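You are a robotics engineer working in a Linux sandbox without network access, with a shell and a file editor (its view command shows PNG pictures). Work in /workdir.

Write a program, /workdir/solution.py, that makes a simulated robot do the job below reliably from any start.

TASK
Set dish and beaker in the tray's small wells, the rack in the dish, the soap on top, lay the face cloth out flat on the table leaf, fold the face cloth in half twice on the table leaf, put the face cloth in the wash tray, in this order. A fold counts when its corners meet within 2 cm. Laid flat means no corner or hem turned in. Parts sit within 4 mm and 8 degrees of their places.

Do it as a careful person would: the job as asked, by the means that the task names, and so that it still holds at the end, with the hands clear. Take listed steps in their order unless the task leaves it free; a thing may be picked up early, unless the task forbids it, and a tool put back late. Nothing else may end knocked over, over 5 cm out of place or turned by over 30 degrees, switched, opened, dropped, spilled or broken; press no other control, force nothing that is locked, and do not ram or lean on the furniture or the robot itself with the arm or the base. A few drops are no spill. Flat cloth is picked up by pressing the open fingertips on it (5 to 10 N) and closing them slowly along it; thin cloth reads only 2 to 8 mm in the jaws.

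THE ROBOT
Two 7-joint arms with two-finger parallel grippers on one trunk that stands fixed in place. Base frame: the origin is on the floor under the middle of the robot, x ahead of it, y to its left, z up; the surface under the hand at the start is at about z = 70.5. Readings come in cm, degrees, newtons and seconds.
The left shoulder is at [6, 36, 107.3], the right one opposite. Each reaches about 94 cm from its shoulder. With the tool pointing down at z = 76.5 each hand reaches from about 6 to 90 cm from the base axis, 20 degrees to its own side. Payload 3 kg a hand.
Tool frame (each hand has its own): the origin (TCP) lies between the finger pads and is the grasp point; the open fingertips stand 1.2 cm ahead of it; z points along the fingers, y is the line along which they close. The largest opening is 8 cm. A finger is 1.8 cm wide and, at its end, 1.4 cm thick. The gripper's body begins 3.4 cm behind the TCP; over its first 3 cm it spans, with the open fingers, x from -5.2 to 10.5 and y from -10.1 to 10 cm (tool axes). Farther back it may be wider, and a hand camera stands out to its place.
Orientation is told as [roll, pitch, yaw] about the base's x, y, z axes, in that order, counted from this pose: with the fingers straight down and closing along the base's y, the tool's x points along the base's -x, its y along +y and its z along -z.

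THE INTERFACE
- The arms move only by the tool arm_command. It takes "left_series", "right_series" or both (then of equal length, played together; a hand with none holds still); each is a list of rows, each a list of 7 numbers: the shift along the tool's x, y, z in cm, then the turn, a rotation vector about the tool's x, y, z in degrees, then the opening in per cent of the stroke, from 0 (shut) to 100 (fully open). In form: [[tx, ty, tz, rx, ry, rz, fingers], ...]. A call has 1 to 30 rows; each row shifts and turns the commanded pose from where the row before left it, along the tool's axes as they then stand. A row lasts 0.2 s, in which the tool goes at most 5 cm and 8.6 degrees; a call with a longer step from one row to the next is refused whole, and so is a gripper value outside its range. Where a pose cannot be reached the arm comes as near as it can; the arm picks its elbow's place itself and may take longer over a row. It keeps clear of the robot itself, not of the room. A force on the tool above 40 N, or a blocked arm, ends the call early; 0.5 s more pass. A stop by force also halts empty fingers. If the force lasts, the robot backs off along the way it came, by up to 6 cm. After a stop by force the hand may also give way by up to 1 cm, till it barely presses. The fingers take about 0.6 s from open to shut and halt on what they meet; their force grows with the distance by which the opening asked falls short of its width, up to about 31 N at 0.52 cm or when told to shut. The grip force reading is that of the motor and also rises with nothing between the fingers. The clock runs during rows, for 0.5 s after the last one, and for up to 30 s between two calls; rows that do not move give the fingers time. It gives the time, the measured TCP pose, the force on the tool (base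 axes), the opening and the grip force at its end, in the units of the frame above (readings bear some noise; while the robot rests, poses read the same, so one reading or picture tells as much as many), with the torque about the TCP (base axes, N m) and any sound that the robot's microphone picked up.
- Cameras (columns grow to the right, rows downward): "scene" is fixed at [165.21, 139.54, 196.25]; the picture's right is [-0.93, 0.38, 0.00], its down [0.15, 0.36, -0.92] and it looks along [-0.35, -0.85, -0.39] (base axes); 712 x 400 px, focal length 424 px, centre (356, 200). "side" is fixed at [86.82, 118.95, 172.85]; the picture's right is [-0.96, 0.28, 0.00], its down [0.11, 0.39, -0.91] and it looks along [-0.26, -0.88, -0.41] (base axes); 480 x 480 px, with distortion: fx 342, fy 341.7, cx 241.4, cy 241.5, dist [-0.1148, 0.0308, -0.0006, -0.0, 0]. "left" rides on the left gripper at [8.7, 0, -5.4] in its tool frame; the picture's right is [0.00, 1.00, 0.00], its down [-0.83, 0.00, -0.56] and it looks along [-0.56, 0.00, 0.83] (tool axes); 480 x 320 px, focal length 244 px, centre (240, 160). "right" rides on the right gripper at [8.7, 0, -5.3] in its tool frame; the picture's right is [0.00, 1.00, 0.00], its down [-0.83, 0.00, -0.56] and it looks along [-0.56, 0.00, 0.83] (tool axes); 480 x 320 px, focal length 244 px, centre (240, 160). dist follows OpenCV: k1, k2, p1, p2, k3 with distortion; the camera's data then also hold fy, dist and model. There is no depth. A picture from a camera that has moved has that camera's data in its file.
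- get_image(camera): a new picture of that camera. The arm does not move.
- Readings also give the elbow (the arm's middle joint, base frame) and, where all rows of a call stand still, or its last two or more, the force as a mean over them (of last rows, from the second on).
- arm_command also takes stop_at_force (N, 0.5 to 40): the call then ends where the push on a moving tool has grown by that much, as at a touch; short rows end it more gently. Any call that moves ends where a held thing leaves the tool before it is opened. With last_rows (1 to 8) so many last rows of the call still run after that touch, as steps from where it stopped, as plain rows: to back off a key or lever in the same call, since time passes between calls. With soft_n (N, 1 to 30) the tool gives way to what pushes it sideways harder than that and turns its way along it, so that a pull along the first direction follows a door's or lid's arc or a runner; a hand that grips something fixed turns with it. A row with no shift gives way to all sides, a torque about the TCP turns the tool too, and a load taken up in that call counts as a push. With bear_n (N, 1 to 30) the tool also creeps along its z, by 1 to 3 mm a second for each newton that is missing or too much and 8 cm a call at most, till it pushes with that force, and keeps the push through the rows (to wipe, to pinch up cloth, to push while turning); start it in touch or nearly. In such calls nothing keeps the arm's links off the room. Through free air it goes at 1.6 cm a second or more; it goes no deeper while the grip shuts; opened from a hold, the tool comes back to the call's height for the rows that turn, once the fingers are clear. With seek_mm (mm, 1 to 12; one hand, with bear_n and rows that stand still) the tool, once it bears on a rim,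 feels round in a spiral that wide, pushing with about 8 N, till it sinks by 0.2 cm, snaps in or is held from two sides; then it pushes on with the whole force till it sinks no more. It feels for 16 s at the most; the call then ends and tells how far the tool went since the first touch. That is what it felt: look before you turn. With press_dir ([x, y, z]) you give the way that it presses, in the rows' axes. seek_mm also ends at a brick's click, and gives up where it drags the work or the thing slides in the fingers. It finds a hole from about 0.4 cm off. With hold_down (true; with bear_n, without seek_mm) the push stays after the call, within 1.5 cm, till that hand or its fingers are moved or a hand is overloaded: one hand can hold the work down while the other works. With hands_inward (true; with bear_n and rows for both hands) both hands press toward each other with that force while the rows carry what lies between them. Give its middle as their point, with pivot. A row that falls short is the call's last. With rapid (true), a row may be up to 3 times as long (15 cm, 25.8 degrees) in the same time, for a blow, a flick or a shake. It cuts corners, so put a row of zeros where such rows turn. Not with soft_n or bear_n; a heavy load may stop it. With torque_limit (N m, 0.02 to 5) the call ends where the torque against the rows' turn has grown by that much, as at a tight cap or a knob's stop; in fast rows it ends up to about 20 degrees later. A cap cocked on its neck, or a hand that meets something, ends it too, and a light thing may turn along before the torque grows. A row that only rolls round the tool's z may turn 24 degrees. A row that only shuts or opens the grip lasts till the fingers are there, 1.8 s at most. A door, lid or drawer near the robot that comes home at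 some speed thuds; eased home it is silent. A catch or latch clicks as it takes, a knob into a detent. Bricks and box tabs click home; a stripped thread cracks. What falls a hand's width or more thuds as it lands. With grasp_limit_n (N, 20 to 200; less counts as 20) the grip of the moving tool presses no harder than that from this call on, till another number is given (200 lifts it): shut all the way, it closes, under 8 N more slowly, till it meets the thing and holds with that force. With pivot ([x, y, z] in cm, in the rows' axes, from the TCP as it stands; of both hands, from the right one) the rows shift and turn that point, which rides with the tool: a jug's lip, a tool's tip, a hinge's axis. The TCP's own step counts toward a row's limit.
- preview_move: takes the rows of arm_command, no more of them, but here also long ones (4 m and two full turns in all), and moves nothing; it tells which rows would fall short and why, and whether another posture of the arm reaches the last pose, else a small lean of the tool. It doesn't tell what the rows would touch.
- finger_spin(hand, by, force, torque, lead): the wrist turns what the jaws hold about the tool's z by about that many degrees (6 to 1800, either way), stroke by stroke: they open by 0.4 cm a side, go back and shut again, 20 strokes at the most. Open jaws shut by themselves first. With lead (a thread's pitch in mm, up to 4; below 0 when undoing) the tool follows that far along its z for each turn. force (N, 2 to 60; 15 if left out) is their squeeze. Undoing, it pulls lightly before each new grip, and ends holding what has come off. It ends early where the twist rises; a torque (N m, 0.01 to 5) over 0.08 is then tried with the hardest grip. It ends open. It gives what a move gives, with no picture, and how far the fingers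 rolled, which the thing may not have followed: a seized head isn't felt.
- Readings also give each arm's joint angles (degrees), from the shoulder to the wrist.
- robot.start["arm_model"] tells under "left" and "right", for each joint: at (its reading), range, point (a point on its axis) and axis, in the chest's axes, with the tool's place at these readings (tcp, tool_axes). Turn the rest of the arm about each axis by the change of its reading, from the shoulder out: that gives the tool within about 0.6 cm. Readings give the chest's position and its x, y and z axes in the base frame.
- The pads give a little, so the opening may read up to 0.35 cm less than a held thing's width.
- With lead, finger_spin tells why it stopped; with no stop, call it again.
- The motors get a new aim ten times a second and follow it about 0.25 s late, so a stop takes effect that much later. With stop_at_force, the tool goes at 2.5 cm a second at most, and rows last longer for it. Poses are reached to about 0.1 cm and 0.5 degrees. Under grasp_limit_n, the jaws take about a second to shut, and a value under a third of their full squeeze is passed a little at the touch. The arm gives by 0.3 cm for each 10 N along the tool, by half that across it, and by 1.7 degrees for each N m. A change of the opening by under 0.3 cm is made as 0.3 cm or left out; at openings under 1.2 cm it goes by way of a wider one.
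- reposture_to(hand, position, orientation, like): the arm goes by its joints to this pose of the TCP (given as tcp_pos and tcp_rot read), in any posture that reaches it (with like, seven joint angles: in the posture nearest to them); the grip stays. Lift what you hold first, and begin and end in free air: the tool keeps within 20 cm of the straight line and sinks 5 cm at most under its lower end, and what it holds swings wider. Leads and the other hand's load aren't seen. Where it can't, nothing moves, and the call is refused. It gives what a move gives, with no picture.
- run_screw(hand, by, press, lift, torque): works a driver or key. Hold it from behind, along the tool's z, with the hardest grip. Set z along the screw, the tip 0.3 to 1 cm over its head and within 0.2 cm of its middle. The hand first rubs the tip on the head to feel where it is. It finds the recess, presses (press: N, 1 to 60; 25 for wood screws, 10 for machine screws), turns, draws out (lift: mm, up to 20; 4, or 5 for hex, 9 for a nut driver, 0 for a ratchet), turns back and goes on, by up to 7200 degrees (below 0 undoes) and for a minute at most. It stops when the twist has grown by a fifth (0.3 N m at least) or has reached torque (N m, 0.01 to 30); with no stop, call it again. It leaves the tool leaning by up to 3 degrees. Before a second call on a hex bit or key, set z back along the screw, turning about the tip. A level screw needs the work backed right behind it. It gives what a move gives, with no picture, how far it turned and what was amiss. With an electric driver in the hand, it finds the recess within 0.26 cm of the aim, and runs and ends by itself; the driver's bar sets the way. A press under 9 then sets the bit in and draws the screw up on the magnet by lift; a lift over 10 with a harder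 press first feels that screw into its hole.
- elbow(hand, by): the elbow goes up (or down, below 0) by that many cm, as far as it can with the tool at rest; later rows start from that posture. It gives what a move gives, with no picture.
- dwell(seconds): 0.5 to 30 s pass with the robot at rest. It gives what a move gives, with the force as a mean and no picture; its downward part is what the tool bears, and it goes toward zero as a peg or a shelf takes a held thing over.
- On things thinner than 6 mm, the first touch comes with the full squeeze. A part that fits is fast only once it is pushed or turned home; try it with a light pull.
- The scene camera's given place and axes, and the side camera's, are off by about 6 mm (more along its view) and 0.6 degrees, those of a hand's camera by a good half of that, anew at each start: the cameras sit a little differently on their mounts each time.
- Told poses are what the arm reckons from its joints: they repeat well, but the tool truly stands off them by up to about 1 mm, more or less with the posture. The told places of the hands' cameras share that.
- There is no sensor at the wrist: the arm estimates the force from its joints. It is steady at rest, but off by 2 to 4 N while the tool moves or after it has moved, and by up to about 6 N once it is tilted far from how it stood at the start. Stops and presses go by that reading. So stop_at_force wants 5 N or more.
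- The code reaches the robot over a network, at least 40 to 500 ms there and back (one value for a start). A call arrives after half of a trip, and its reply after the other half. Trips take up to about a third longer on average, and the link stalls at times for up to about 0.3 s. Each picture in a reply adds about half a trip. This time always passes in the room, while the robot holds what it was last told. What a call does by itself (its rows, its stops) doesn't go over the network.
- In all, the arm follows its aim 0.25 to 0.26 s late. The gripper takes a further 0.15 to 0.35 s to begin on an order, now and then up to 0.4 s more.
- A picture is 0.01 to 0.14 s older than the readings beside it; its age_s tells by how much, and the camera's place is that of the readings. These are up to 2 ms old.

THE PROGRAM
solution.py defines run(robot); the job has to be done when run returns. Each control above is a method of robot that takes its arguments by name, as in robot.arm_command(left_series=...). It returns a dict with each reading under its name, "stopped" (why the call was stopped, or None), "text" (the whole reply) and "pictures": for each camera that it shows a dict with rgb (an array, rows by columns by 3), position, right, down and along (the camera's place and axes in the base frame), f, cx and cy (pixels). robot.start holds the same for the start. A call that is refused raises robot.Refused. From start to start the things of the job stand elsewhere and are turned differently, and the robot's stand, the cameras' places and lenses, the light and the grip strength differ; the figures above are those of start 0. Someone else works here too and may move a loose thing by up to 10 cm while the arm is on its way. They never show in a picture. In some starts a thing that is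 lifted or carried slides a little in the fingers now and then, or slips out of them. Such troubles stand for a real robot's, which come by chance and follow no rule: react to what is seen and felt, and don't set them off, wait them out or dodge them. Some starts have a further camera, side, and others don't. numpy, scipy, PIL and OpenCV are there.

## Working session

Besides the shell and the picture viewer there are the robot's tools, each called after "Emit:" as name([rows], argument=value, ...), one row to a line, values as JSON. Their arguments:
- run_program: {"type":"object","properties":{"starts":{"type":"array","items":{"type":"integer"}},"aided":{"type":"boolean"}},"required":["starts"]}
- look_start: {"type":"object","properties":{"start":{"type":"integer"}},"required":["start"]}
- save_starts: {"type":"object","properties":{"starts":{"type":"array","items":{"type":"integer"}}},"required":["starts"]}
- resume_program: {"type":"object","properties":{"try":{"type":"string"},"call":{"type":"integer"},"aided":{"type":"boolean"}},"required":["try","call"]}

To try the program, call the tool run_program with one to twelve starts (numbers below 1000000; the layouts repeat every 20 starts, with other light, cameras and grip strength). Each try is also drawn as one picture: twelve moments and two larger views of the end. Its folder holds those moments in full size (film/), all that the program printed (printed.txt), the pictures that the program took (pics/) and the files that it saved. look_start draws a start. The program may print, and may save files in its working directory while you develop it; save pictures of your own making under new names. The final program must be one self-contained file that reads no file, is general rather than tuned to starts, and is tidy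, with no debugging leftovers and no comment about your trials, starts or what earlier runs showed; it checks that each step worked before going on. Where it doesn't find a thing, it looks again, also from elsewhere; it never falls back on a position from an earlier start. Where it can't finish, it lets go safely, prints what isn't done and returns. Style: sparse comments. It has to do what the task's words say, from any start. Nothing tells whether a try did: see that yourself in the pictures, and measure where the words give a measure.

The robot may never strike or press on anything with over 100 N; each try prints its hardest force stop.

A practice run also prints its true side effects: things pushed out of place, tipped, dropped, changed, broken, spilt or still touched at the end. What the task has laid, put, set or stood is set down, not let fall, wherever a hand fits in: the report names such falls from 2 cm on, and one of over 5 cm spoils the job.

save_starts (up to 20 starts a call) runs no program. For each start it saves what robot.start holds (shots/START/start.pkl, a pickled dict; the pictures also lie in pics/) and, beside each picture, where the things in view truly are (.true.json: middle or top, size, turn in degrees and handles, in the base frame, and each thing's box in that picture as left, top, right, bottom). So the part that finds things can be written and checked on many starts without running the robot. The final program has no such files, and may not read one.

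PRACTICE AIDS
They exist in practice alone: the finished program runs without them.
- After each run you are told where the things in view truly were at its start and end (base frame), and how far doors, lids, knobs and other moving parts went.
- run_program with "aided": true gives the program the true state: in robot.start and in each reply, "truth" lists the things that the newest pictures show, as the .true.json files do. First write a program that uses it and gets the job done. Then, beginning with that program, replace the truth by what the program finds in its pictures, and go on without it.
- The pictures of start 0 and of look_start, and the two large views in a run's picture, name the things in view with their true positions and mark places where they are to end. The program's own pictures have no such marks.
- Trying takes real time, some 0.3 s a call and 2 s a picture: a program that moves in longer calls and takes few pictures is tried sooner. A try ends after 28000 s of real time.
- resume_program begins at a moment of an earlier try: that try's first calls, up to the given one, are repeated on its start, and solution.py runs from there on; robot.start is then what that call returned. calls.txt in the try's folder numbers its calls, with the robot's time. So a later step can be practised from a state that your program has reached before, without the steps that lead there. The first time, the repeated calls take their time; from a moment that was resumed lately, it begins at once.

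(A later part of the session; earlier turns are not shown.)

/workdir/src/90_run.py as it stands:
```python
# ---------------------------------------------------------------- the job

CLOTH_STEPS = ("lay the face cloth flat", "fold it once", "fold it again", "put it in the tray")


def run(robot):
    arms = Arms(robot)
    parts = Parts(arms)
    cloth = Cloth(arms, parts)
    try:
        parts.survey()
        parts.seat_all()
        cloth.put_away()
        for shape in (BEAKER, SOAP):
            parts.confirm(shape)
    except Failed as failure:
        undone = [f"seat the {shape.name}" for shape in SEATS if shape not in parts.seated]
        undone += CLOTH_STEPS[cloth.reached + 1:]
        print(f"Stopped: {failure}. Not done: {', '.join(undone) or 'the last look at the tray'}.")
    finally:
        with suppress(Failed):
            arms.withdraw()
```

```bash
cd /workdir; ls runs | tail -20; cat f.sh; wc -l src/*.py
```

```text
057_start227
057_start229
057_start230
057_start231
057_start235
057_start237
057_start238
058_start237
059_start212
059_start214
059_start216
059_start218
059_start220
059_start222
059_start226
059_start227
059_start229
059_start230
059_start237
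059_start238
#!/bin/sh
cd /workdir/src && cat 00_head.py 10_vision.py 20_motion.py 30_parts.py 40_cloth.py 90_run.py > ../solution.py && python3 -m py_compile ../solution.py
   112 src/00_head.py
   290 src/10_vision.py
   229 src/20_motion.py
   410 src/30_parts.py
   577 src/40_cloth.py
    22 src/90_run.py
    56 src/base0.py
    29 src/clog.py
    31 src/devwrap.py
    33 src/e1.py
    17 src/e10.py
     1 src/e11.py
    30 src/e12.py
    17 src/e13.py
    31 src/e14.py
    24 src/e15.py
    31 src/e16.py
    24 src/e2.py
     9 src/e20.py
    16 src/e21.py
    17 src/e22.py
    29 src/e23.py
    21 src/e24.py
     6 src/e25.py
    10 src/e26.py
    24 src/e3.py
    30 src/e4.py
    21 src/e5.py
    41 src/e6.py
    23 src/e7.py
    18 src/e8.py
    20 src/e9.py
     9 src/ecommon.py
    12 src/r0.py
    35 src/w1.py
     8 src/w2.py
    19 src/w3.py
    25 src/w4.py
  2357 total
```

```bash
cd /workdir; cat src/30_parts.py
```

```text
# ---------------------------------------------------------------- the small parts

# A seat's spot in the tray, its floor and rim over the table, and the thing that forms it.
Seat = namedtuple("Seat", "spot floor rim socket")
SEATS = {
    DISH: Seat((10.4, 4.04), 0.6, 2.0, OBLONG_WELL),
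    BEAKER: Seat((10.4, -5.7), 0.6, 2.0, ROUND_WELL),
    RACK: Seat((10.4, 4.04), 1.8, 3.0, DISH),
    SOAP: Seat((10.4, 4.04), 3.4, 3.4, DISH),
}
# Height of the TCP over a part's underside when it is gripped.
GRIP_HEIGHT = {DISH: 2.15, BEAKER: 5.7, RACK: 1.7, SOAP: 1.55}
WELL_FLOOR = TABLE + 0.6
LARGE_WELL = (-4.0, 0.0)
BEAKER_WAITS = (-5.0, 1.0, 0.6)
LEVELS = (TABLE, WELL_FLOOR + 0.3, TABLE + 2.0, TABLE + 3.2)
BODY_HEIGHT = 3.4
BODY_PLAN = ((-5.2, -10.1), (10.5, 10.1))


def box_distance(points, low, high):
    """Distance of points from a box in the plane; below 0 inside it."""
    beyond = np.maximum(np.array(low) - points[..., :2], points[..., :2] - np.array(high))
    return np.linalg.norm(np.maximum(beyond, 0), axis=-1) + np.minimum(beyond.max(axis=-1), 0)


def route(start, goal, toll):
    """The cheapest smooth way between two points of the plane, given a toll for each spot."""
    count = max(2, int(dist(start, goal) / 1.5))
    aside = np.arange(-20, 20.1, 0.5)
    spots = np.linspace(start, goal, count + 1)[:, None] + aside[:, None] * across(unit(goal - start))
    steps = np.hypot(dist(start, goal) / count, aside[:, None] - aside)
    steps[steps > 4.5] = 1e6
    cost, choices = np.where(aside == 0, 0, 1e6), []
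    for tolls in toll(spots[1:]):
        options = cost + steps * (1 + tolls[:, None])
        choices.append(options.argmin(axis=1))
        cost = options.min(axis=1)
    lanes = [len(aside) // 2]
    for choice in reversed(choices):
        lanes.insert(0, choice[lanes[0]])
    way = spots[np.arange(count + 1), lanes]
    way[1:-1] = (way[:-2] + 2 * way[1:-1] + way[2:]) / 4
    return way


class Parts:
    """Finds the tray and the small parts, and puts each part in its seat."""

    def __init__(self, arms):
        self.arms = arms
        self.poses = {}
        self.seated = set()
        self.cloth = np.zeros((0, 2))
        self.leaf_x = None

    @property
    def tray(self):
        return self.poses[TRAY]

    def seat_pose(self, shape, height=None):
        seat = SEATS[shape]
        return Pose(self.tray.point([*seat.spot, seat.floor if height is None else height]),
                    self.tray.yaw - 90)

    # ---- finding

    def find_tray(self):
        """Find the tray, and calibrate the left camera on it."""
        arms = self.arms
        for spot in ((57, 18), (52, 32), (62, 0), (50, -15)):
            views = [arms.inspect("left", at(spot, TABLE), 49)]
            tray = detect(views, TRAY, np.subtract(spot, 22), np.add(spot, 26), within=3)
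            if tray is None:
                continue
            views += [arms.inspect("left", tray.foot + (ahead, 0, 0), distance, yaw, pitch)
                      for ahead, distance, yaw, pitch in ((4, 30, 0, 20), (0, 30, -90, 20), (2, 34, -170, 5))]
            tray = fit([(view, TRAY) for view in views], {TRAY: Pose(tray.foot, wrap(tray.yaw, 180))},
                       mounts=[arms.cameras["left"].mount], reaches=(10, 5, 3, 2))[TRAY]
            if support(views, TRAY, tray)[0] > 0.6:
                self.poses[TRAY] = tray
                return
        raise Failed("the tray was not found")

    def sees_tray(self, view):
        """Whether the tray is about where it was; if so, its pose is brought up to date."""
        tray = fit([(view, TRAY)], {TRAY: self.tray}, spread=(0.5, 0.5, 1, 1, 1, 0.1), reaches=(14, 7, 3))[TRAY]
        seen = support([view], TRAY, tray, 2.5)[0] > 0.65
        if seen:
            self.poses[TRAY] = tray
        return seen

    def follow_tray(self):
        if not self.sees_tray(self.arms.inspect("left", self.tray.foot, 34)):
            self.find_tray()

    def survey(self):
        """Find the parts, and calibrate the right camera on them."""
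        arms = self.arms
        self.find_tray()
        self.leaf_x = self.tray.foot[0] + 1
        middle = self.tray.foot + (6, -28, 0)
        views = [arms.inspect("left", middle, 32, -90, 13), arms.inspect("left", middle, 40)]
        for shape in SEATS:
            pose = detect(views, shape, middle - (20, 32, 0), middle + (16, 20, 0))
            if pose is not None:
                self.poses[shape] = pose
        grid = Grid(middle - (35, 35, 0), middle + (15, 30, 0), 1.0)
        green, seen = grid.merge(views, TABLE + 2, lambda v: v.colour("green"))
        self.cloth = grid.xy[ndimage.binary_erosion((green > 0.4) & (seen > 0.5), iterations=2)]
        found = {shape: pose for shape, pose in self.poses.items() if shape is not TRAY}
        if len(found) > 1:
            middle = at(np.mean([pose.foot for pose in found.values()], axis=0), TABLE)
            views += [arms.inspect("right", middle, 36), arms.inspect("right", middle, 30, 90, 13)]
            self.poses.update(fit(list(product(views, found)), found,
                                  mounts=[arms.cameras["right"].mount], reaches=(9, 5, 3, 2)))
        for shape in SEATS:
            if shape not in self.poses:
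                self.find(shape)

    def find(self, shape):
        """Look for a part, first where it was last seen, then along the leaf."""
        spots = [(self.poses.pop(shape).foot, 28)] if shape in self.poses else []
        spots += [(self.tray.foot + (4, y, 0), 38) for y in (-22, 0, -46, -70)]
        taken = [self.poses[other].foot for other in self.seated if other.colour == shape.colour]
        for spot, distance in spots:
            hand = "left" if spot[1] > -8 else "right"
            views = [self.arms.inspect(hand, at(spot, TABLE), distance, yaw, pitch)
                     for yaw, pitch in ((0, NADIR_PITCH), (-70 * SIDE[hand], 13))]
            pose = detect(views, shape, spot - 0.55 * distance, spot + 0.55 * distance, LEVELS, taken=taken)
            if pose is not None:
                self.poses[shape] = self.settled(views, shape, pose)
                return
        raise Failed(f"the {shape.name} was not found")

    def settled(self, views, shape, pose):
        """The pose put level on a known floor, if it is near enough to one."""
        floor = min((TABLE, WELL_FLOOR, TABLE + TRAY.height), key=lambda z: abs(z - pose.foot[2]))
        if box_distance((pose.foot - self.tray.foot) @ self.tray.axes, (-14.5, -10.5), (14.5, 10.5)) > 0:
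            floor = TABLE
        if pose.tilt > 12 or abs(floor - pose.foot[2]) > 0.5:
            return pose
        return fit([(view, shape) for view in views], {shape: Pose(at(pose.foot, floor), pose.yaw)})[shape]

    # ---- gripping

    def clearance(self, shape, position, axes, others=None):
        """Least distance between the other things and the gripper, opened for this part."""
        least = 20.0
        for other in others or self.poses:
            pose = self.poses[other]
            plan = outline(other)[0]
            points = (pose.point(np.c_[plan, np.full(len(plan), other.height)]) - position) @ axes
            rise = -points[:, 2].min()
            if other is shape or rise < -TIP:
                continue
            span = shape.width / 2 + 2.2 + max(rise, 0)
            low, high = BODY_PLAN if rise > BODY_HEIGHT - 0.4 else ((-1, -span), (1, span))
            least = min(least, box_distance(points, low, high).min())
        return least

    def grasp(self, hand, shape, pose):
        """The best tool pose for gripping a part, and how far it is out of reach."""
        position = pose.point([0, 0, GRIP_HEIGHT[shape]])
        options = []
        for yaw in range(0, 360, 15) if shape is BEAKER else (0, 180):
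            axes = pose.axes @ tool_axes(yaw)
            reach = max(strain(hand, position + rise * UP, axes) for rise in (0, 8))
            room = self.clearance(shape, position, axes)
            detour = abs(twist(hand, position, axes) + 90 * SIDE[hand]) / 100
            cost = 20 * max(reach, 0) + 10 * max(0.3 - room, 0) - min(room, 2) + detour
            options.append((cost, (position, axes), reach))
        return min(options, key=lambda option: option[0])[1:]

    def holds(self, hand, shape):
        return abs(self.arms.gap(hand) - shape.width + 0.1) < 0.45

    def pick(self, hand, shape):
        """Grip a part where it lies. False if it isn't there or isn't held."""
        arms, pose = self.arms, self.poses[shape]
        position, axes = self.grasp(hand, shape, pose)[0]
        arms.opening[hand] = STROKE
        over = shape.height - GRIP_HEIGHT[shape]
        arms.go(hand, (position - (over + 7) * axes[:, 2], axes))
        for _ in range(2):
            view = arms.look(hand)
            pose = fit([(view, shape)], {shape: pose}, reaches=(12, 6, 3))[shape]
            if support([view], shape, pose, 3)[0] < 0.45:
                return False
            self.poses[shape] = pose
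            position = pose.point([0, 0, GRIP_HEIGHT[shape]])
            if shape is not BEAKER:
                axes = pose.axes @ tool_axes(0 if axes[:, 1] @ pose.axes[:, 1] > 0 else 180)
            arms.opening[hand] = shape.width + 1.2
            if not arms.move({hand: [(position - (over + 3) * axes[:, 2], axes)]}, speed=0.5, ease=0, stop_at_force=14):
                return False
        if any(arms.move({hand: [(position, axes)]}, speed=0.5, ease=0, stop_at_force=limit)
               or arms.pose(hand)[0][2] < position[2] + 0.35 for limit in (7, 8)):
            arms.grip({hand: 0}, rows=4)
            if self.holds(hand, shape):
                return True
        self.release(hand, shape)
        return False

    def release(self, hand, shape):
        arms = self.arms
        arms.grip({hand: shape.width + 1.0})
        position, axes = arms.pose(hand)
        arms.move({hand: [(position + 3.5 * UP, axes)]}, speed=1.5)
        arms.opening[hand] = STROKE
        arms.shift({hand: (shape.height - GRIP_HEIGHT[shape] + 4) * UP})

    def in_hand(self, hand, shape, below):
        """The pose of a part held level, `below` the TCP."""
        position, axes = self.arms.pose(hand)
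        return Pose(position - below * UP, heading(axes[:, 1]) - 90)

    def carry(self, hand, shape, goal):
        """Take a held part low over the table, round the beaker and the cloth, to above a pose."""
        arms = self.arms
        position, axes = arms.pose(hand)
        # High enough to clear the tray's rim even if the part slides down in the fingers.
        height = max(goal.foot[2] + 1 + GRIP_HEIGHT[shape], TABLE + 3.6 + 1.15 * GRIP_HEIGHT[shape],
                     WELL_FLOOR + BEAKER.height + 0.7 - BODY_HEIGHT, position[2] + 1.5)

        def toll(spots):
            cost = np.maximum(abs(spots[..., 0] - self.leaf_x) - 12, 0)
            if shape is not BEAKER and BEAKER in self.poses:
                cost += 3 * np.maximum(11 - np.linalg.norm(spots - self.poses[BEAKER].foot[:2], axis=-1), 0)
            if len(self.cloth):
                gap = np.linalg.norm(spots[..., None, :] - self.cloth[::3], axis=-1).min(axis=-1)
                cost += 0.5 * np.maximum(5 - gap, 0)
            return cost

        way = route(position[:2], goal.foot[:2], toll)
        start, end = (at(position, height), axes), (at(goal.foot, height), tool_axes(goal.yaw))
        shares = np.clip(np.linspace(0, 1.3, len(way)), 0, 1)
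        path = [(at(xy, height), blend(hand, start, end, share)[1]) for xy, share in zip(way, shares)]
        for leg, speed in (([start], 1.5), (path, 3.0)):
            arrived = arms.move({hand: leg}, speed=speed)
            if not (arrived and self.holds(hand, shape)):
                self.put_down(hand, shape)
                return False
            self.poses[shape] = self.in_hand(hand, shape, GRIP_HEIGHT[shape])
        return True

    def put_down(self, hand, shape):
        """Set down what is still held, wherever the hand is, and let go."""
        here = self.in_hand(hand, shape, GRIP_HEIGHT[shape])
        if self.holds(hand, shape):
            self.arms.lower(hand, TABLE + GRIP_HEIGHT[shape] - 0.1)
        else:
            here.foot = (2 * here.foot + self.poses[shape].foot) / 3
        self.poses[shape] = here
        self.release(hand, shape)

    # ---- placing

    def free_spot(self, hand, shape):
        """A pose on the leaf where a part can wait, with room for the left hand to take it."""
        options = []
        for x, y, yaw in product(range(-6, 14, 2), range(-56, -16, 2), (-90, -45, 0, 45)):
            pose = Pose(self.tray.foot + (x, y, 0), float(yaw))
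            position, axes = pose.point([0, 0, GRIP_HEIGHT[shape]]), tool_axes(yaw)
            reach = max(strain(h, position + 8 * UP, axes) for h in {hand, "left"})
            gaps = [dist(pose.foot, p.foot) - (11 if BEAKER in (shape, other) else 5)
                    for other, p in self.poses.items() if other is not shape]
            gaps += [np.linalg.norm(self.cloth - pose.foot[:2], axis=1).min(initial=20) - 2]
            cost = 5 * max(reach + 2, 0) + 2 * max(6 - min(gaps), 0) + abs(yaw) / 90
            options.append((cost + dist(pose.foot, self.poses[shape].foot) / 20, pose, position, axes))
        options.sort(key=lambda option: option[0])
        return min(options[:40], key=lambda option:
                   option[0] + 10 * max(1 - self.clearance(shape, *option[2:]), 0))[1]

    def shift_part(self, hand, shape, goal):
        """Move a part to a waiting place; whether it got there."""
        if not (self.pick(hand, shape) and self.carry(hand, shape, goal)):
            self.find(shape)
            return False
        self.arms.lower(hand, goal.foot[2] + GRIP_HEIGHT[shape] - 0.05, speed=0.4)
        self.release(hand, shape)
        self.poses[shape] = goal
        return True

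    def socket(self, view, shape):
        """The well or dish that takes a part, as seen; None if it isn't where it should be."""
        socket, expected = SEATS[shape].socket, self.seat_pose(shape, WELL_FLOOR - TABLE)
        seen = fit([(view, socket)], {socket: expected},
                   spread=(0.2, 0.1, 1, 1, 1, 0.3), reaches=(12, 6, 3))[socket]
        if support([view], socket, seen, 2)[0] < 0.45:
            return None
        self.tray.foot += seen.foot - expected.foot
        return seen

    def held(self, view, shape, below):
        """The pose of the part in the left hand, as seen; None if it isn't square in the fingers."""
        look = shape._replace(colour="cool", glossy=False) if shape.glossy else shape
        guess = self.in_hand("left", shape, below)
        for slack in (0.3, 0.02):
            pose = fit([(view, look)], {look: guess}, free=(0, 1, 2, 5),
                       spread=(1, 0.03, slack, 1, 1, 0.5), reaches=(22, 10, 5, 3))[look]
            if abs(pose.foot[2] - guess.foot[2]) > 0.2:
                break
        return pose if self.holds("left", shape) and support([view], look, pose, 2)[0] >= 0.25 else None

    def insert(self, shape):
        """Line the held part up by sight and lower it into its seat. False if it won't go in."""
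        arms, seat, below = self.arms, SEATS[shape], GRIP_HEIGHT[shape]
        rim, hover = TABLE + seat.rim, 1.0
        for _ in range(8):
            position, axes = arms.pose("left")
            arms.move({"left": [(at(position, rim + below + hover), axes)]},
                      speed=0.5, ease=0, settle=1, stop_at_force=12)
            view, (position, axes) = arms.look("left"), arms.pose("left")
            held = self.held(view, shape, below)
            if held is None:
                return False
            below = position[2] - held.foot[2]
            # A part that has slid down in the fingers hides its seat until it is raised again.
            if held.foot[2] < rim + hover - 0.4:
                continue
            beyond = view.without(shape, held)
            socket = self.socket(beyond, shape) if self.sees_tray(beyond) else None
            if socket is None:
                hover += 0.25
                continue
            shift = at(socket.foot - held.foot, 0)
            spin = 0 if shape is BEAKER else wrap(socket.yaw - held.yaw, 180)
            arms.move({"left": [(position + shift, turn(UP, spin) @ axes)]}, speed=1, ease=0)
            if np.linalg.norm(shift) > 0.4:
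                continue
            end = max(TABLE + seat.floor + below - 0.05, rim + TIP + 0.05)
            if arms.lower("left", end, speed=0.25) < (0.8 if shape is SOAP else 0.5 * (rim + below - end)):
                return True
        return False

    def sits(self, shape):
        """Whether the part is seen in its seat, from where the left hand stands."""
        view = self.arms.look("left")
        if not self.sees_tray(view):
            return False
        seat = self.seat_pose(shape)
        # Only the top of the rack shows over the dish's rim.
        sunk = 1.2 if shape is RACK else 0.0
        look = shape._replace(height=shape.height - sunk)
        pose = fit([(view, look)], {look: Pose(seat.foot + sunk * UP, seat.axes)}, reaches=(9, 5, 3))[look]
        self.poses[shape] = Pose(pose.foot - sunk * UP, pose.axes)
        if shape is SOAP:
            seat = self.socket(view.without(shape, pose), shape) or seat
        square = shape is BEAKER or abs(wrap(pose.yaw - seat.yaw, 180)) < 5
        near = dist(pose.foot, seat.foot) < (0.3 if shape is SOAP else 0.4)
        return support([view], look, pose, 2)[0] > 0.5 and near and square

    def seat(self, shape):
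        """Bring a part to its seat, by way of the other hand if it is out of the left one's reach."""
        for attempt in range(10):
            grip, reach = self.grasp("left", shape, self.poses[shape])
            if reach > 0 and self.grasp("right", shape, self.poses[shape])[1] < reach:
                self.shift_part("right", shape, self.free_spot("right", shape))
                continue
            # The gripper doesn't fill the corners of its plan, so a tight spot is first tried by feel.
            if self.clearance(shape, *grip, [BEAKER]) < (0 if attempt > 1 else -2):
                self.get_past_beaker(shape)
                continue
            if self.pick("left", shape) and self.carry("left", shape, self.seat_pose(shape, SEATS[shape].rim)):
                if self.insert(shape):
                    self.release("left", shape)
                    if self.sits(shape):
                        self.seated.add(shape)
                        return
                elif not self.holds("left", shape) or self.carry("left", shape, self.free_spot("left", shape)):
                    self.put_down("left", shape)
                self.follow_tray()
            self.find(shape)
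            if shape is not BEAKER and BEAKER not in self.seated:
                self.find(BEAKER)
        raise Failed(f"the {shape.name} could not be seated")

    def get_past_beaker(self, shape):
        """Move the beaker off a part that has come to lie too near it; a seated one is put back."""
        was_seated = BEAKER in self.seated
        self.seated.discard(BEAKER)
        if self.shift_part("left", BEAKER, self.free_spot("left", BEAKER)) and was_seated:
            self.shift_part("left", shape, self.free_spot("left", shape))
        if was_seated:
            self.seat(BEAKER)

    def seat_all(self):
        """Seat the parts in their order. The tall beaker waits in the large well till the dish is in."""
        for _ in range(3):
            beyond_reach = self.grasp("left", BEAKER, self.poses[BEAKER])[1] > 0
            if beyond_reach or self.shift_part("left", BEAKER, Pose(self.tray.point(BEAKER_WAITS), -90.0)):
                break
        for shape in SEATS:
            self.seat(shape)

    def confirm(self, shape):
        """Look again at a seated part, and seat it anew if it has left its place."""
        for _ in range(2):
            seat = self.seat_pose(shape)
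            self.arms.opening["left"] = STROKE
            self.arms.go("left", (seat.point([0, 0, shape.height + 7.5]), tool_axes(seat.yaw)))
            if self.sits(shape):
                return
            self.find_tray()
        self.seated.remove(shape)
        self.find(shape)
        self.seat(shape)
```

```bash
cd /workdir; ls runs/059_start220 | head -80; cat runs/059_start220/log.txt | cut -c1-220 | head -150
```

```text
L000_l_find_tray-inspect.pkl
L001_l_find_tray-inspect.pkl
L002_l_find_tray-inspect.pkl
L003_l_find_tray-inspect.pkl
L004_l_survey-inspect.pkl
L005_l_survey-inspect.pkl
L006_r_survey-inspect.pkl
L007_r_survey-inspect.pkl
L008_l_shift_part-pick.pkl
L009_l_shift_part-pick.pkl
L010_l_seat-pick.pkl
L011_l_seat-pick.pkl
L012_l_seat-insert.pkl
L013_l_sits-sits.pkl
L014_l_seat-pick.pkl
L015_l_seat-pick.pkl
L016_l_find-inspect.pkl
L017_l_find-inspect.pkl
L018_l_seat-pick.pkl
L019_l_seat-pick.pkl
L020_l_seat-insert.pkl
L021_l_sits-sits.pkl
L022_r_shift_part-pick.pkl
L023_r_shift_part-pick.pkl
L024_l_seat-pick.pkl
L025_l_seat-pick.pkl
L026_l_seat-insert.pkl
L027_l_sits-sits.pkl
L028_l_follow_tray-inspect.pkl
L029_l_find-inspect.pkl
L030_l_find-inspect.pkl
L031_l_seat-pick.pkl
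L032_l_seat-pick.pkl
L033_l_find-inspect.pkl
L034_l_find-inspect.pkl
L035_l_seat-pick.pkl
L036_l_seat-pick.pkl
L037_l_find-inspect.pkl
L038_l_find-inspect.pkl
L039_l_seat-pick.pkl
L040_l_seat-pick.pkl
L041_l_find-inspect.pkl
L042_l_find-inspect.pkl
L043_l_seat-pick.pkl
L044_l_seat-pick.pkl
L045_l_find-inspect.pkl
L046_l_find-inspect.pkl
L047_l_seat-pick.pkl
L048_l_seat-pick.pkl
L049_l_find-inspect.pkl
L050_l_find-inspect.pkl
L051_l_seat-pick.pkl
L052_l_seat-pick.pkl
L053_l_find-inspect.pkl
L054_l_find-inspect.pkl
L055_l_seat-pick.pkl
L056_l_seat-pick.pkl
L057_l_find-inspect.pkl
L058_l_find-inspect.pkl
L059_l_seat-pick.pkl
L060_l_seat-pick.pkl
L061_l_find-inspect.pkl
L062_l_find-inspect.pkl
calls.txt
film
film.png
log.txt
pics
printed.txt
solution.py
  t3 move-send 10  ('l', [62.09, 17.96, 111.14], [0.1, 27.0, -0.1], [1.0, 3.4, -2.3], 8.0) ('r', [40.06, -52.01, 100.07], [0.1, 0.0, 0.1], [-2.6, -2.1, -0.2], 8.0) 
look 0 left find_tray-inspect 
  t5 move-send 7  ('l', [65.84, 31.65, 92.38], [-0.2, 20.3, 0.1], [1.2, 2.2, -2.4], 8.0) 
look 1 left find_tray-inspect 
  t9 move-send 14  ('l', [59.62, 28.99, 92.51], [0.4, 20.3, -89.8], [1.5, 1.1, -0.8], 8.0) 
look 2 left find_tray-inspect 
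  t12 move-send 12  ('l', [66.22, 32.44, 96.07], [0.2, 5.0, -170.1], [-0.1, -0.5, -0.6], 8.0) 
look 3 left find_tray-inspect 
  t16 move-send 12  ('l', [65.56, 4.25, 94.53], [-0.1, 12.8, -89.8], [0.2, -0.5, -0.6], 8.0) 
look 4 left survey-inspect 
  t19 move-send 13  ('l', [62.91, 3.57, 102.31], [0.2, 12.7, 0.0], [0.9, 1.3, -2.3], 8.0) 
look 5 left survey-inspect 
  t24 move-send 15  ('r', [64.9, 3.14, 98.04], [0.1, 5.8, 0.0], [0.9, -1.5, 0.0], 8.0) ('l', [40.06, 52.09, 100.15], [0.0, 0.3, -0.1], [0.1, 0.9, -0.6], 8.0) 
look 6 right survey-inspect 
  t28 move-send 14  ('r', [70.23, 0.28, 92.43], [0.2, 6.1, 90.3], [-1.4, -1.3, -1.8], 8.0) 
look 7 right survey-inspect 
survey ('tray', [59.58, 31.56, 70.5], -0.3) ('dish', [74.47, 4.15, 70.5], 156.0) ('beaker', [71.62, 15.94, 70.5], -7.3) ('rack', [69.17, -13.21, 70.5], 5.8) ('soap', [64.97, 5.85, 70.5], 89.6)
  t32 move-send 15  ('l', [71.6, 15.84, 85.55], [0.2, 0.1, -97.5], [1.3, 0.7, -0.1], 8.0) ('r', [39.73, -51.85, 99.93], [0.0, -0.2, -0.4], [-0.8, -2.4, -0.2], 8.0) 
look 8 left shift_part-pick 
  t35 move-send 9 {'stop_at_force': 14} ('l', [71.61, 16.05, 81.46], [0.1, 0.1, -97.4], [-0.2, 1.8, 0.3], 6.59) 
look 9 left shift_part-pick 
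  t36 move-send 1 {'stop_at_force': 14} ('l', [71.77, 16.03, 81.52], [0.0, -0.3, -97.4], [-0.2, -0.1, -0.6], 6.59) 
  t39 move-send 11 {'stop_at_force': 7} ('l', [71.74, 16.0, 76.29], [0.0, 0.1, -97.4], [0.8, 0.0, -0.6], 6.59) 
  t41 grip-send 4  ('l', [71.75, 16.0, 76.3], [-0.3, 0.3, -97.4], [0.4, 0.3, -0.4], 5.4) 
  t43 move-send 4  ('l', [71.76, 16.04, 80.52], [-0.4, 0.3, -97.4], [1.9, 0.8, -2.1], 5.4) 
  t46 move-send 10  ('l', [54.54, 32.49, 80.6], [0.0, 0.1, -89.7], [-0.2, 1.6, -2.5], 5.4) 
  t48 move-send 10 {'stop_at_force': 6} ('l', [54.54, 32.51, 76.88], [0.3, -0.1, -89.7], [0.3, 1.6, 0.2], 5.4) 
  t50 grip-send 3  ('l', [54.53, 32.51, 76.88], [0.3, 0.0, -89.8], [0.4, 1.4, -0.4], 6.38) 
  t51 move-send 4  ('l', [54.47, 32.49, 80.29], [0.3, 0.0, -89.7], [-0.2, 1.5, -0.9], 6.38) 
  t52 move-send 3  ('l', [54.54, 32.48, 86.6], [0.3, 0.0, -89.7], [0.7, 0.8, -0.7], 7.98) 
  t55 move-send 11  ('l', [74.47, 4.14, 80.03], [-0.1, 0.1, -24.1], [-0.5, -0.8, -1.9], 7.98) 
look 10 left seat-pick 
  t58 move-send 9 {'stop_at_force': 14} ('l', [74.48, 4.15, 75.8], [-0.1, 0.1, -24.1], [-0.9, 1.5, -1.4], 6.99) 
look 11 left seat-pick 
  t59 move-send 1 {'stop_at_force': 14} ('l', [74.72, 4.19, 75.95], [-0.1, 0.1, -24.1], [-1.7, 1.3, -1.1], 6.99) 
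  t62 move-send 7 {'stop_at_force': 7} ('l', [74.61, 4.19, 72.65], [-0.1, -0.2, -23.8], [-0.2, -0.1, -1.4], 6.99) 
  t64 grip-send 4  ('l', [74.59, 4.18, 72.65], [0.0, -0.2, -23.8], [-1.1, 0.2, -1.2], 5.8) 
  t65 move-send 4  ('l', [74.61, 4.18, 76.6], [0.0, -0.2, -23.8], [1.9, -0.3, -3.9], 5.8) 
  t69 move-send 13  ('l', [69.95, 35.57, 76.5], [-0.1, 0.2, -90.0], [-2.1, -1.8, -2.6], 5.8) 
  t70 move-send 3 {'stop_at_force': 12} ('l', [69.93, 35.54, 75.69], [-0.1, 0.2, -90.0], [-0.5, 0.9, -2.6], 5.8) 
look 12 left seat-insert 
misfit dish 2.15 2.15 [69.94, 35.65, 73.54]
socket [69.97, 35.58, 71.1]
  t71 move-send 1  ('l', [69.99, 35.4, 75.71], [-0.1, 0.2, -90.6], [-0.4, 1.0, -2.6], 5.8) 
  t73 move-send 8 {'stop_at_force': 6} ('l', [70.02, 35.44, 73.82], [-0.1, 0.2, -90.5], [1.9, 0.7, -2.7], 5.8) 
  t75 grip-send 3  ('l', [70.06, 35.44, 73.81], [0.1, 0.1, -90.5], [0.9, 0.9, 1.1], 6.78) 
  t76 move-send 4  ('l', [69.99, 35.44, 77.25], [0.1, 0.2, -90.5], [-0.2, -1.2, -1.8], 6.78) 
  t77 move-send 2  ('l', [69.94, 35.45, 81.49], [0.0, 0.2, -90.5], [-0.4, 0.8, -1.8], 7.98) 
look 13 left sits-sits 
sits dish True [0.05, -0.05, 0.0] -90.26
  t80 move-send 5  ('l', [54.65, 32.58, 86.08], [0.2, -0.3, -90.0], [-0.5, 2.0, -2.2], 7.98) 
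look 14 left seat-pick 
  t82 move-send 8 {'stop_at_force': 14} ('l', [54.52, 32.48, 82.14], [-0.1, 0.1, -90.0], [-1.1, 1.5, -2.9], 6.59) 
look 15 left seat-pick 
  t83 move-send 1 {'stop_at_force': 14} ('l', [54.64, 32.53, 82.04], [-0.1, 0.1, -90.0], [0.2, 0.9, -2.8], 6.59) 
  t86 move-send 11 {'stop_at_force': 7} ('l', [54.68, 32.53, 76.75], [-0.1, 0.1, -90.0], [-1.3, 0.4, -1.9], 6.59) 
  t88 grip-send 4  ('l', [54.66, 32.53, 76.76], [0.0, 0.1, -90.0], [-1.4, 0.3, -1.9], 5.38) 
  t90 move-send 4  ('l', [54.69, 32.48, 80.76], [0.0, 0.1, -90.0], [-1.4, 3.0, -2.1], 4.56) 
  t91 grip-send 3  ('l', [54.67, 32.59, 80.72], [-0.1, 0.1, -90.0], [-1.6, 1.4, -0.2], 6.38) 
  t93 move-send 4  ('l', [54.63, 32.57, 84.19], [-0.1, 0.1, -90.0], [-0.7, 1.3, -2.2], 6.38) 
  t94 move-send 3  ('l', [54.62, 32.6, 90.44], [-0.1, 0.1, -90.0], [0.0, 1.6, 1.4], 7.98) 
  t98 move-send 14  ('l', [62.21, 32.43, 89.23], [0.0, 33.9, -0.1], [1.8, 1.7, -4.6], 7.98) 
look 16 left find-inspect 
  t101 move-send 11  ('l', [54.79, 32.19, 90.67], [0.0, 13.0, -69.7], [-1.0, 3.0, -0.5], 7.98) 
look 17 left find-inspect 
  t104 move-send 5  ('l', [54.7, 32.41, 86.11], [0.2, 0.0, -91.2], [2.2, 1.4, -0.1], 7.98) 
look 18 left seat-pick 
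  t106 move-send 9 {'stop_at_force': 14} ('l', [54.64, 32.39, 82.12], [0.2, 0.0, -91.2], [0.2, -0.7, 0.8], 6.59) 
look 19 left seat-pick 
  t108 move-send 1 {'stop_at_force': 14} ('l', [54.79, 32.38, 82.09], [-0.2, -0.2, -91.5], [0.2, 0.6, 0.1], 6.59) 
  t110 move-send 11 {'stop_at_force': 7} ('l', [54.82, 32.44, 76.77], [-0.2, -0.2, -91.5], [-0.5, 0.6, -1.6], 6.59) 
  t113 grip-send 4  ('l', [54.78, 32.47, 76.78], [0.0, 0.1, -91.2], [0.6, 1.1, -0.1], 5.38) 
  t114 move-send 4  ('l', [54.79, 32.46, 80.59], [0.0, 0.1, -91.2], [0.5, 0.7, -3.9], 5.38) 
  t117 move-send 7  ('l', [69.9, 25.85, 80.68], [0.0, 0.0, -90.1], [-0.6, 0.8, -2.2], 5.38) 
  t118 move-send 4 {'stop_at_force': 12} ('l', [69.86, 25.86, 79.17], [-0.1, 0.0, -90.1], [0.5, 1.9, -0.1], 5.38) 
look 20 left seat-insert 
misfit beaker 5.7 5.7 [69.85, 25.72, 73.47]
socket [69.91, 25.8, 71.1]
  t119 move-send 1  ('l', [69.99, 25.96, 79.2], [-0.1, 0.0, -90.1], [-0.6, 0.7, -0.1], 5.38) 
  t122 move-send 10 {'stop_at_force': 6} ('l', [70.0, 25.98, 76.81], [-0.1, 0.0, -90.1], [-1.4, 1.6, -0.4], 5.38) stopped in row 10 (left hand): the force on the tool changed by as much as was asked; the 
  t124 grip-send 3  ('l', [70.01, 25.98, 76.82], [0.0, 0.0, -90.1], [-1.3, 1.9, 0.3], 6.36) 
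  t125 move-send 4  ('l', [69.98, 25.95, 80.36], [0.0, 0.0, -90.1], [0.4, -0.1, -2.6], 6.36) 
  t127 move-send 3  ('l', [70.01, 26.0, 86.66], [0.0, 0.0, -90.1], [-0.4, 0.9, -1.4], 7.96) 
look 21 left sits-sits 
sits beaker True [-0.01, 0.01, 0.0] -82.01
  t131 move-send 14  ('r', [69.15, -13.14, 79.15], [0.1, 0.0, 5.8], [-0.9, -0.5, -0.3], 8.0) ('l', [40.03, 52.05, 99.97], [0.0, 0.0, 0.0], [-0.3, 0.9, -1.0], 7.96) 
look 22 right shift_part-pick 
  t133 move-send 9 {'stop_at_force': 14} ('r', [69.12, -13.54, 74.99], [0.1, 0.0, 5.8], [0.0, -1.1, -0.2], 5.8) 
look 23 right shift_part-pick 
  t135 move-send 1 {'stop_at_force': 14} ('r', [69.07, -13.65, 75.11], [0.1, 0.0, 6.4], [-1.2, -1.0, -0.8], 5.8) 
  t136 move-send 6 {'stop_at_force': 7} ('r', [69.18, -13.6, 72.14], [-0.3, 0.3, 6.3], [-0.4, 0.2, -0.9], 5.8) 
  t143 grip-send 4  ('r', [69.15, -13.54, 72.21], [-0.3, 0.2, 5.8], [-1.2, -1.1, -2.1], 4.54) 
  t145 move-send 4  ('r', [69.2, -13.61, 76.43], [-0.3, 0.3, 5.8], [0.9, -0.2, -1.9], 4.54) 
  t146 move-send 3  ('r', [63.48, -12.41, 76.36], [-0.1, -0.3, 0.6], [-0.8, -2.7, -0.8], 4.54) 
  t149 move-send 11 {'stop_at_force': 6} ('r', [63.54, -12.41, 72.26], [-0.2, -0.2, 0.1], [0.4, -0.1, -0.1], 4.54) 
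  t150 grip-send 3  ('r', [63.62, -12.44, 72.23], [0.1, -0.2, 0.2], [-0.7, 0.4, -1.4], 5.65) 
  t152 move-send 4  ('r', [63.59, -12.38, 75.66], [0.1, -0.2, 0.1], [-1.2, -2.6, -0.4], 5.65) 
  t153 move-send 2  ('r', [63.6, -12.41, 79.63], [0.1, -0.2, 0.1], [2.5, -1.8, -2.0], 8.0) 
  t160 move-send 27  ('l', [63.57, -12.47, 79.23], [0.2, 0.0, -180.0], [0.2, 1.0, 0.2], 7.96) ('r', [39.97, -52.13, 99.99], [0.1, -0.2, 0.1], [0.1, -0.8, 0.1], 8.0) 
look 24 left seat-pick 
  t162 move-send 9 {'stop_at_force': 14} ('l', [63.73, -12.32, 74.96], [0.1, -0.1, 179.5], [-1.2, 1.3, -0.4], 5.75) 
look 25 left seat-pick 
  t163 move-send 1 {'stop_at_force': 14} ('l', [63.8, -12.33, 75.08], [-0.4, 0.1, 179.5], [-0.9, 0.5, 0.2], 5.75) 
  t165 move-send 6 {'stop_at_force': 7} ('l', [63.69, -12.42, 72.29], [-0.1, -0.1, 179.8], [1.3, 0.7, -0.7], 5.75) 
  t168 grip-send 4  ('l', [63.69, -12.4, 72.29], [0.3, -0.3, 179.8], [1.5, 1.5, -2.0], 4.54) 
  t169 move-send 4  ('l', [63.73, -12.39, 76.42], [0.3, -0.3, 179.8], [-1.7, 1.3, -2.9], 4.54) 
  t174 move-send 20  ('l', [69.92, 35.57, 76.44], [0.3, 0.0, -90.3], [1.0, 1.9, -0.5], 4.54) 
  t175 move-send 2 {'stop_at_force': 12} ('l', [69.91, 35.56, 76.24], [0.3, 0.0, -90.3], [0.9, 2.9, -0.6], 4.54) 
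look 26 left seat-insert 
misfit rack 1.7 1.7 [69.91, 35.58, 74.54]
socket [70.01, 35.53, 71.1]
  t176 move-send 1  ('l', [70.0, 35.49, 76.23], [0.3, 0.0, -90.3], [1.3, 1.8, -1.6], 4.54) 
  t178 move-send 6 {'stop_at_force': 6} ('l', [70.03, 35.53, 74.84], [0.3, 0.0, -90.3], [-0.8, 0.7, -2.6], 4.54) 
  t179 grip-send 3  ('l', [70.03, 35.53, 74.85], [0.3, 0.0, -90.3], [-0.9, 0.7, -2.4], 5.63) 
  t181 move-send 4  ('l', [70.01, 35.51, 78.3], [0.3, 0.0, -90.3], [-2.0, 1.8, -1.1], 5.63) 
  t182 move-send 2  ('l', [70.05, 35.49, 82.23], [0.3, 0.0, -90.3], [0.2, 0.7, 0.0], 8.0) 
look 27 left sits-sits 
sits rack False [0.05, -0.2, 0.0] -90.5
  t186 move-send 15  ('l', [67.71, 31.51, 95.11], [0.0, 34.1, 0.1], [2.3, 3.9, -3.2], 8.0) 
look 28 left follow_tray-inspect 
  t188 move-send 3  ('l', [72.8, 35.38, 90.54], [0.3, 19.9, 0.0], [-0.6, 3.0, -2.2], 8.0) 
look 29 left find-inspect 
  t191 move-send 11  ('l', [70.09, 35.05, 90.65], [-0.1, 12.9, -70.1], [-0.5, 4.1, -0.4], 8.0) 
look 30 left find-inspect 
  t194 move-send 5  ('l', [69.99, 35.45, 81.13], [-0.1, 0.0, -91.9], [-1.4, 1.4, -0.4], 8.0) 
look 31 left seat-pick 
  t197 move-send 9 {'stop_at_force': 14} ('l', [70.02, 35.02, 77.06], [-0.1, 0.1, -90.4], [-0.1, 1.4, -1.6], 5.8) 
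look 32 left seat-pick 
  t198 move-send 2 {'stop_at_force': 14} ('l', [70.01, 35.82, 77.13], [0.2, -0.1, -91.3], [-0.1, -0.3, -1.8], 5.8) 
  t200 move-send 6 {'stop_at_force': 7} ('l', [70.01, 35.81, 74.81], [0.2, 0.0, -91.7], [-0.7, 1.3, 0.1], 5.8) stopped in row 6 (left hand): the force on the tool changed by as much as was asked; the c
  t202 move-send 2 {'stop_at_force': 8} ('l', [70.03, 35.82, 74.8], [0.2, -0.1, -91.7], [-1.1, 1.0, -0.2], 5.82) stopped in row 2 (left hand): the force on the tool changed by as much as was asked; the c
  t203 grip-send 3  ('l', [69.93, 35.81, 74.79], [0.2, 0.0, -91.7], [-0.9, 1.2, -1.3], 5.54) 
  t204 move-send 4  ('l', [69.99, 35.8, 78.28], [0.2, 0.0, -91.7], [-0.5, 0.6, -1.4], 5.5) 
  t205 move-send 2  ('l', [69.96, 35.85, 82.16], [-0.1, 0.1, -91.7], [-0.1, 0.0, -2.1], 8.0) 
  t209 move-send 14  ('l', [72.81, 35.76, 90.5], [-0.1, 19.8, -0.2], [-1.1, 3.9, -2.9], 8.0) 
look 33 left find-inspect 
  t212 move-send 11  ('l', [70.1, 35.64, 90.63], [-0.2, 13.3, -69.9], [-0.6, 1.4, -1.3], 8.0) 
look 34 left find-inspect 
  t214 move-send 5  ('l', [70.0, 35.48, 81.19], [0.1, -0.3, -90.2], [-1.9, -0.1, -2.1], 8.0) 
look 35 left seat-pick 
  t217 move-send 9 {'stop_at_force': 14} ('l', [70.01, 34.95, 77.05], [0.0, -0.3, -90.2], [-0.4, 0.4, -1.3], 5.8) 
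look 36 left seat-pick 
  t218 move-send 1 {'stop_at_force': 14} ('l', [70.02, 35.25, 77.16], [0.2, 0.2, -90.2], [0.0, 1.3, -0.5], 5.8) 
  t221 move-send 6 {'stop_at_force': 7} ('l', [70.07, 35.23, 74.82], [0.3, 0.2, -90.2], [0.5, 1.6, -0.6], 5.82) stopped in row 6 (left hand): the force on the tool changed by as much as was asked; the c
  t222 move-send 2 {'stop_at_force': 8} ('l', [70.12, 35.26, 74.79], [-0.4, -0.1, -90.2], [0.6, -0.2, -1.5], 5.82) stopped in row 2 (left hand): the force on the tool changed by as much as was asked; the c
  t223 grip-send 3  ('l', [70.02, 35.27, 74.77], [-0.4, -0.1, -90.6], [1.0, -1.3, -1.2], 5.8) 
  t224 move-send 4  ('l', [70.02, 35.26, 76.3], [-0.3, 0.0, -90.6], [-0.4, -0.3, -1.4], 5.5) stopped in row 2 (left hand): the held thing left the tool; the commanded pose is now the 
  t225 move-send 2  ('l', [70.0, 35.26, 80.15], [-0.4, 0.0, -90.5], [0.0, 0.7, -1.2], 8.0) 
  t229 move-send 15  ('l', [72.77, 35.31, 90.5], [-0.1, 19.9, 0.0], [2.2, 2.5, -2.4], 8.0) 
look 37 left find-inspect 
```

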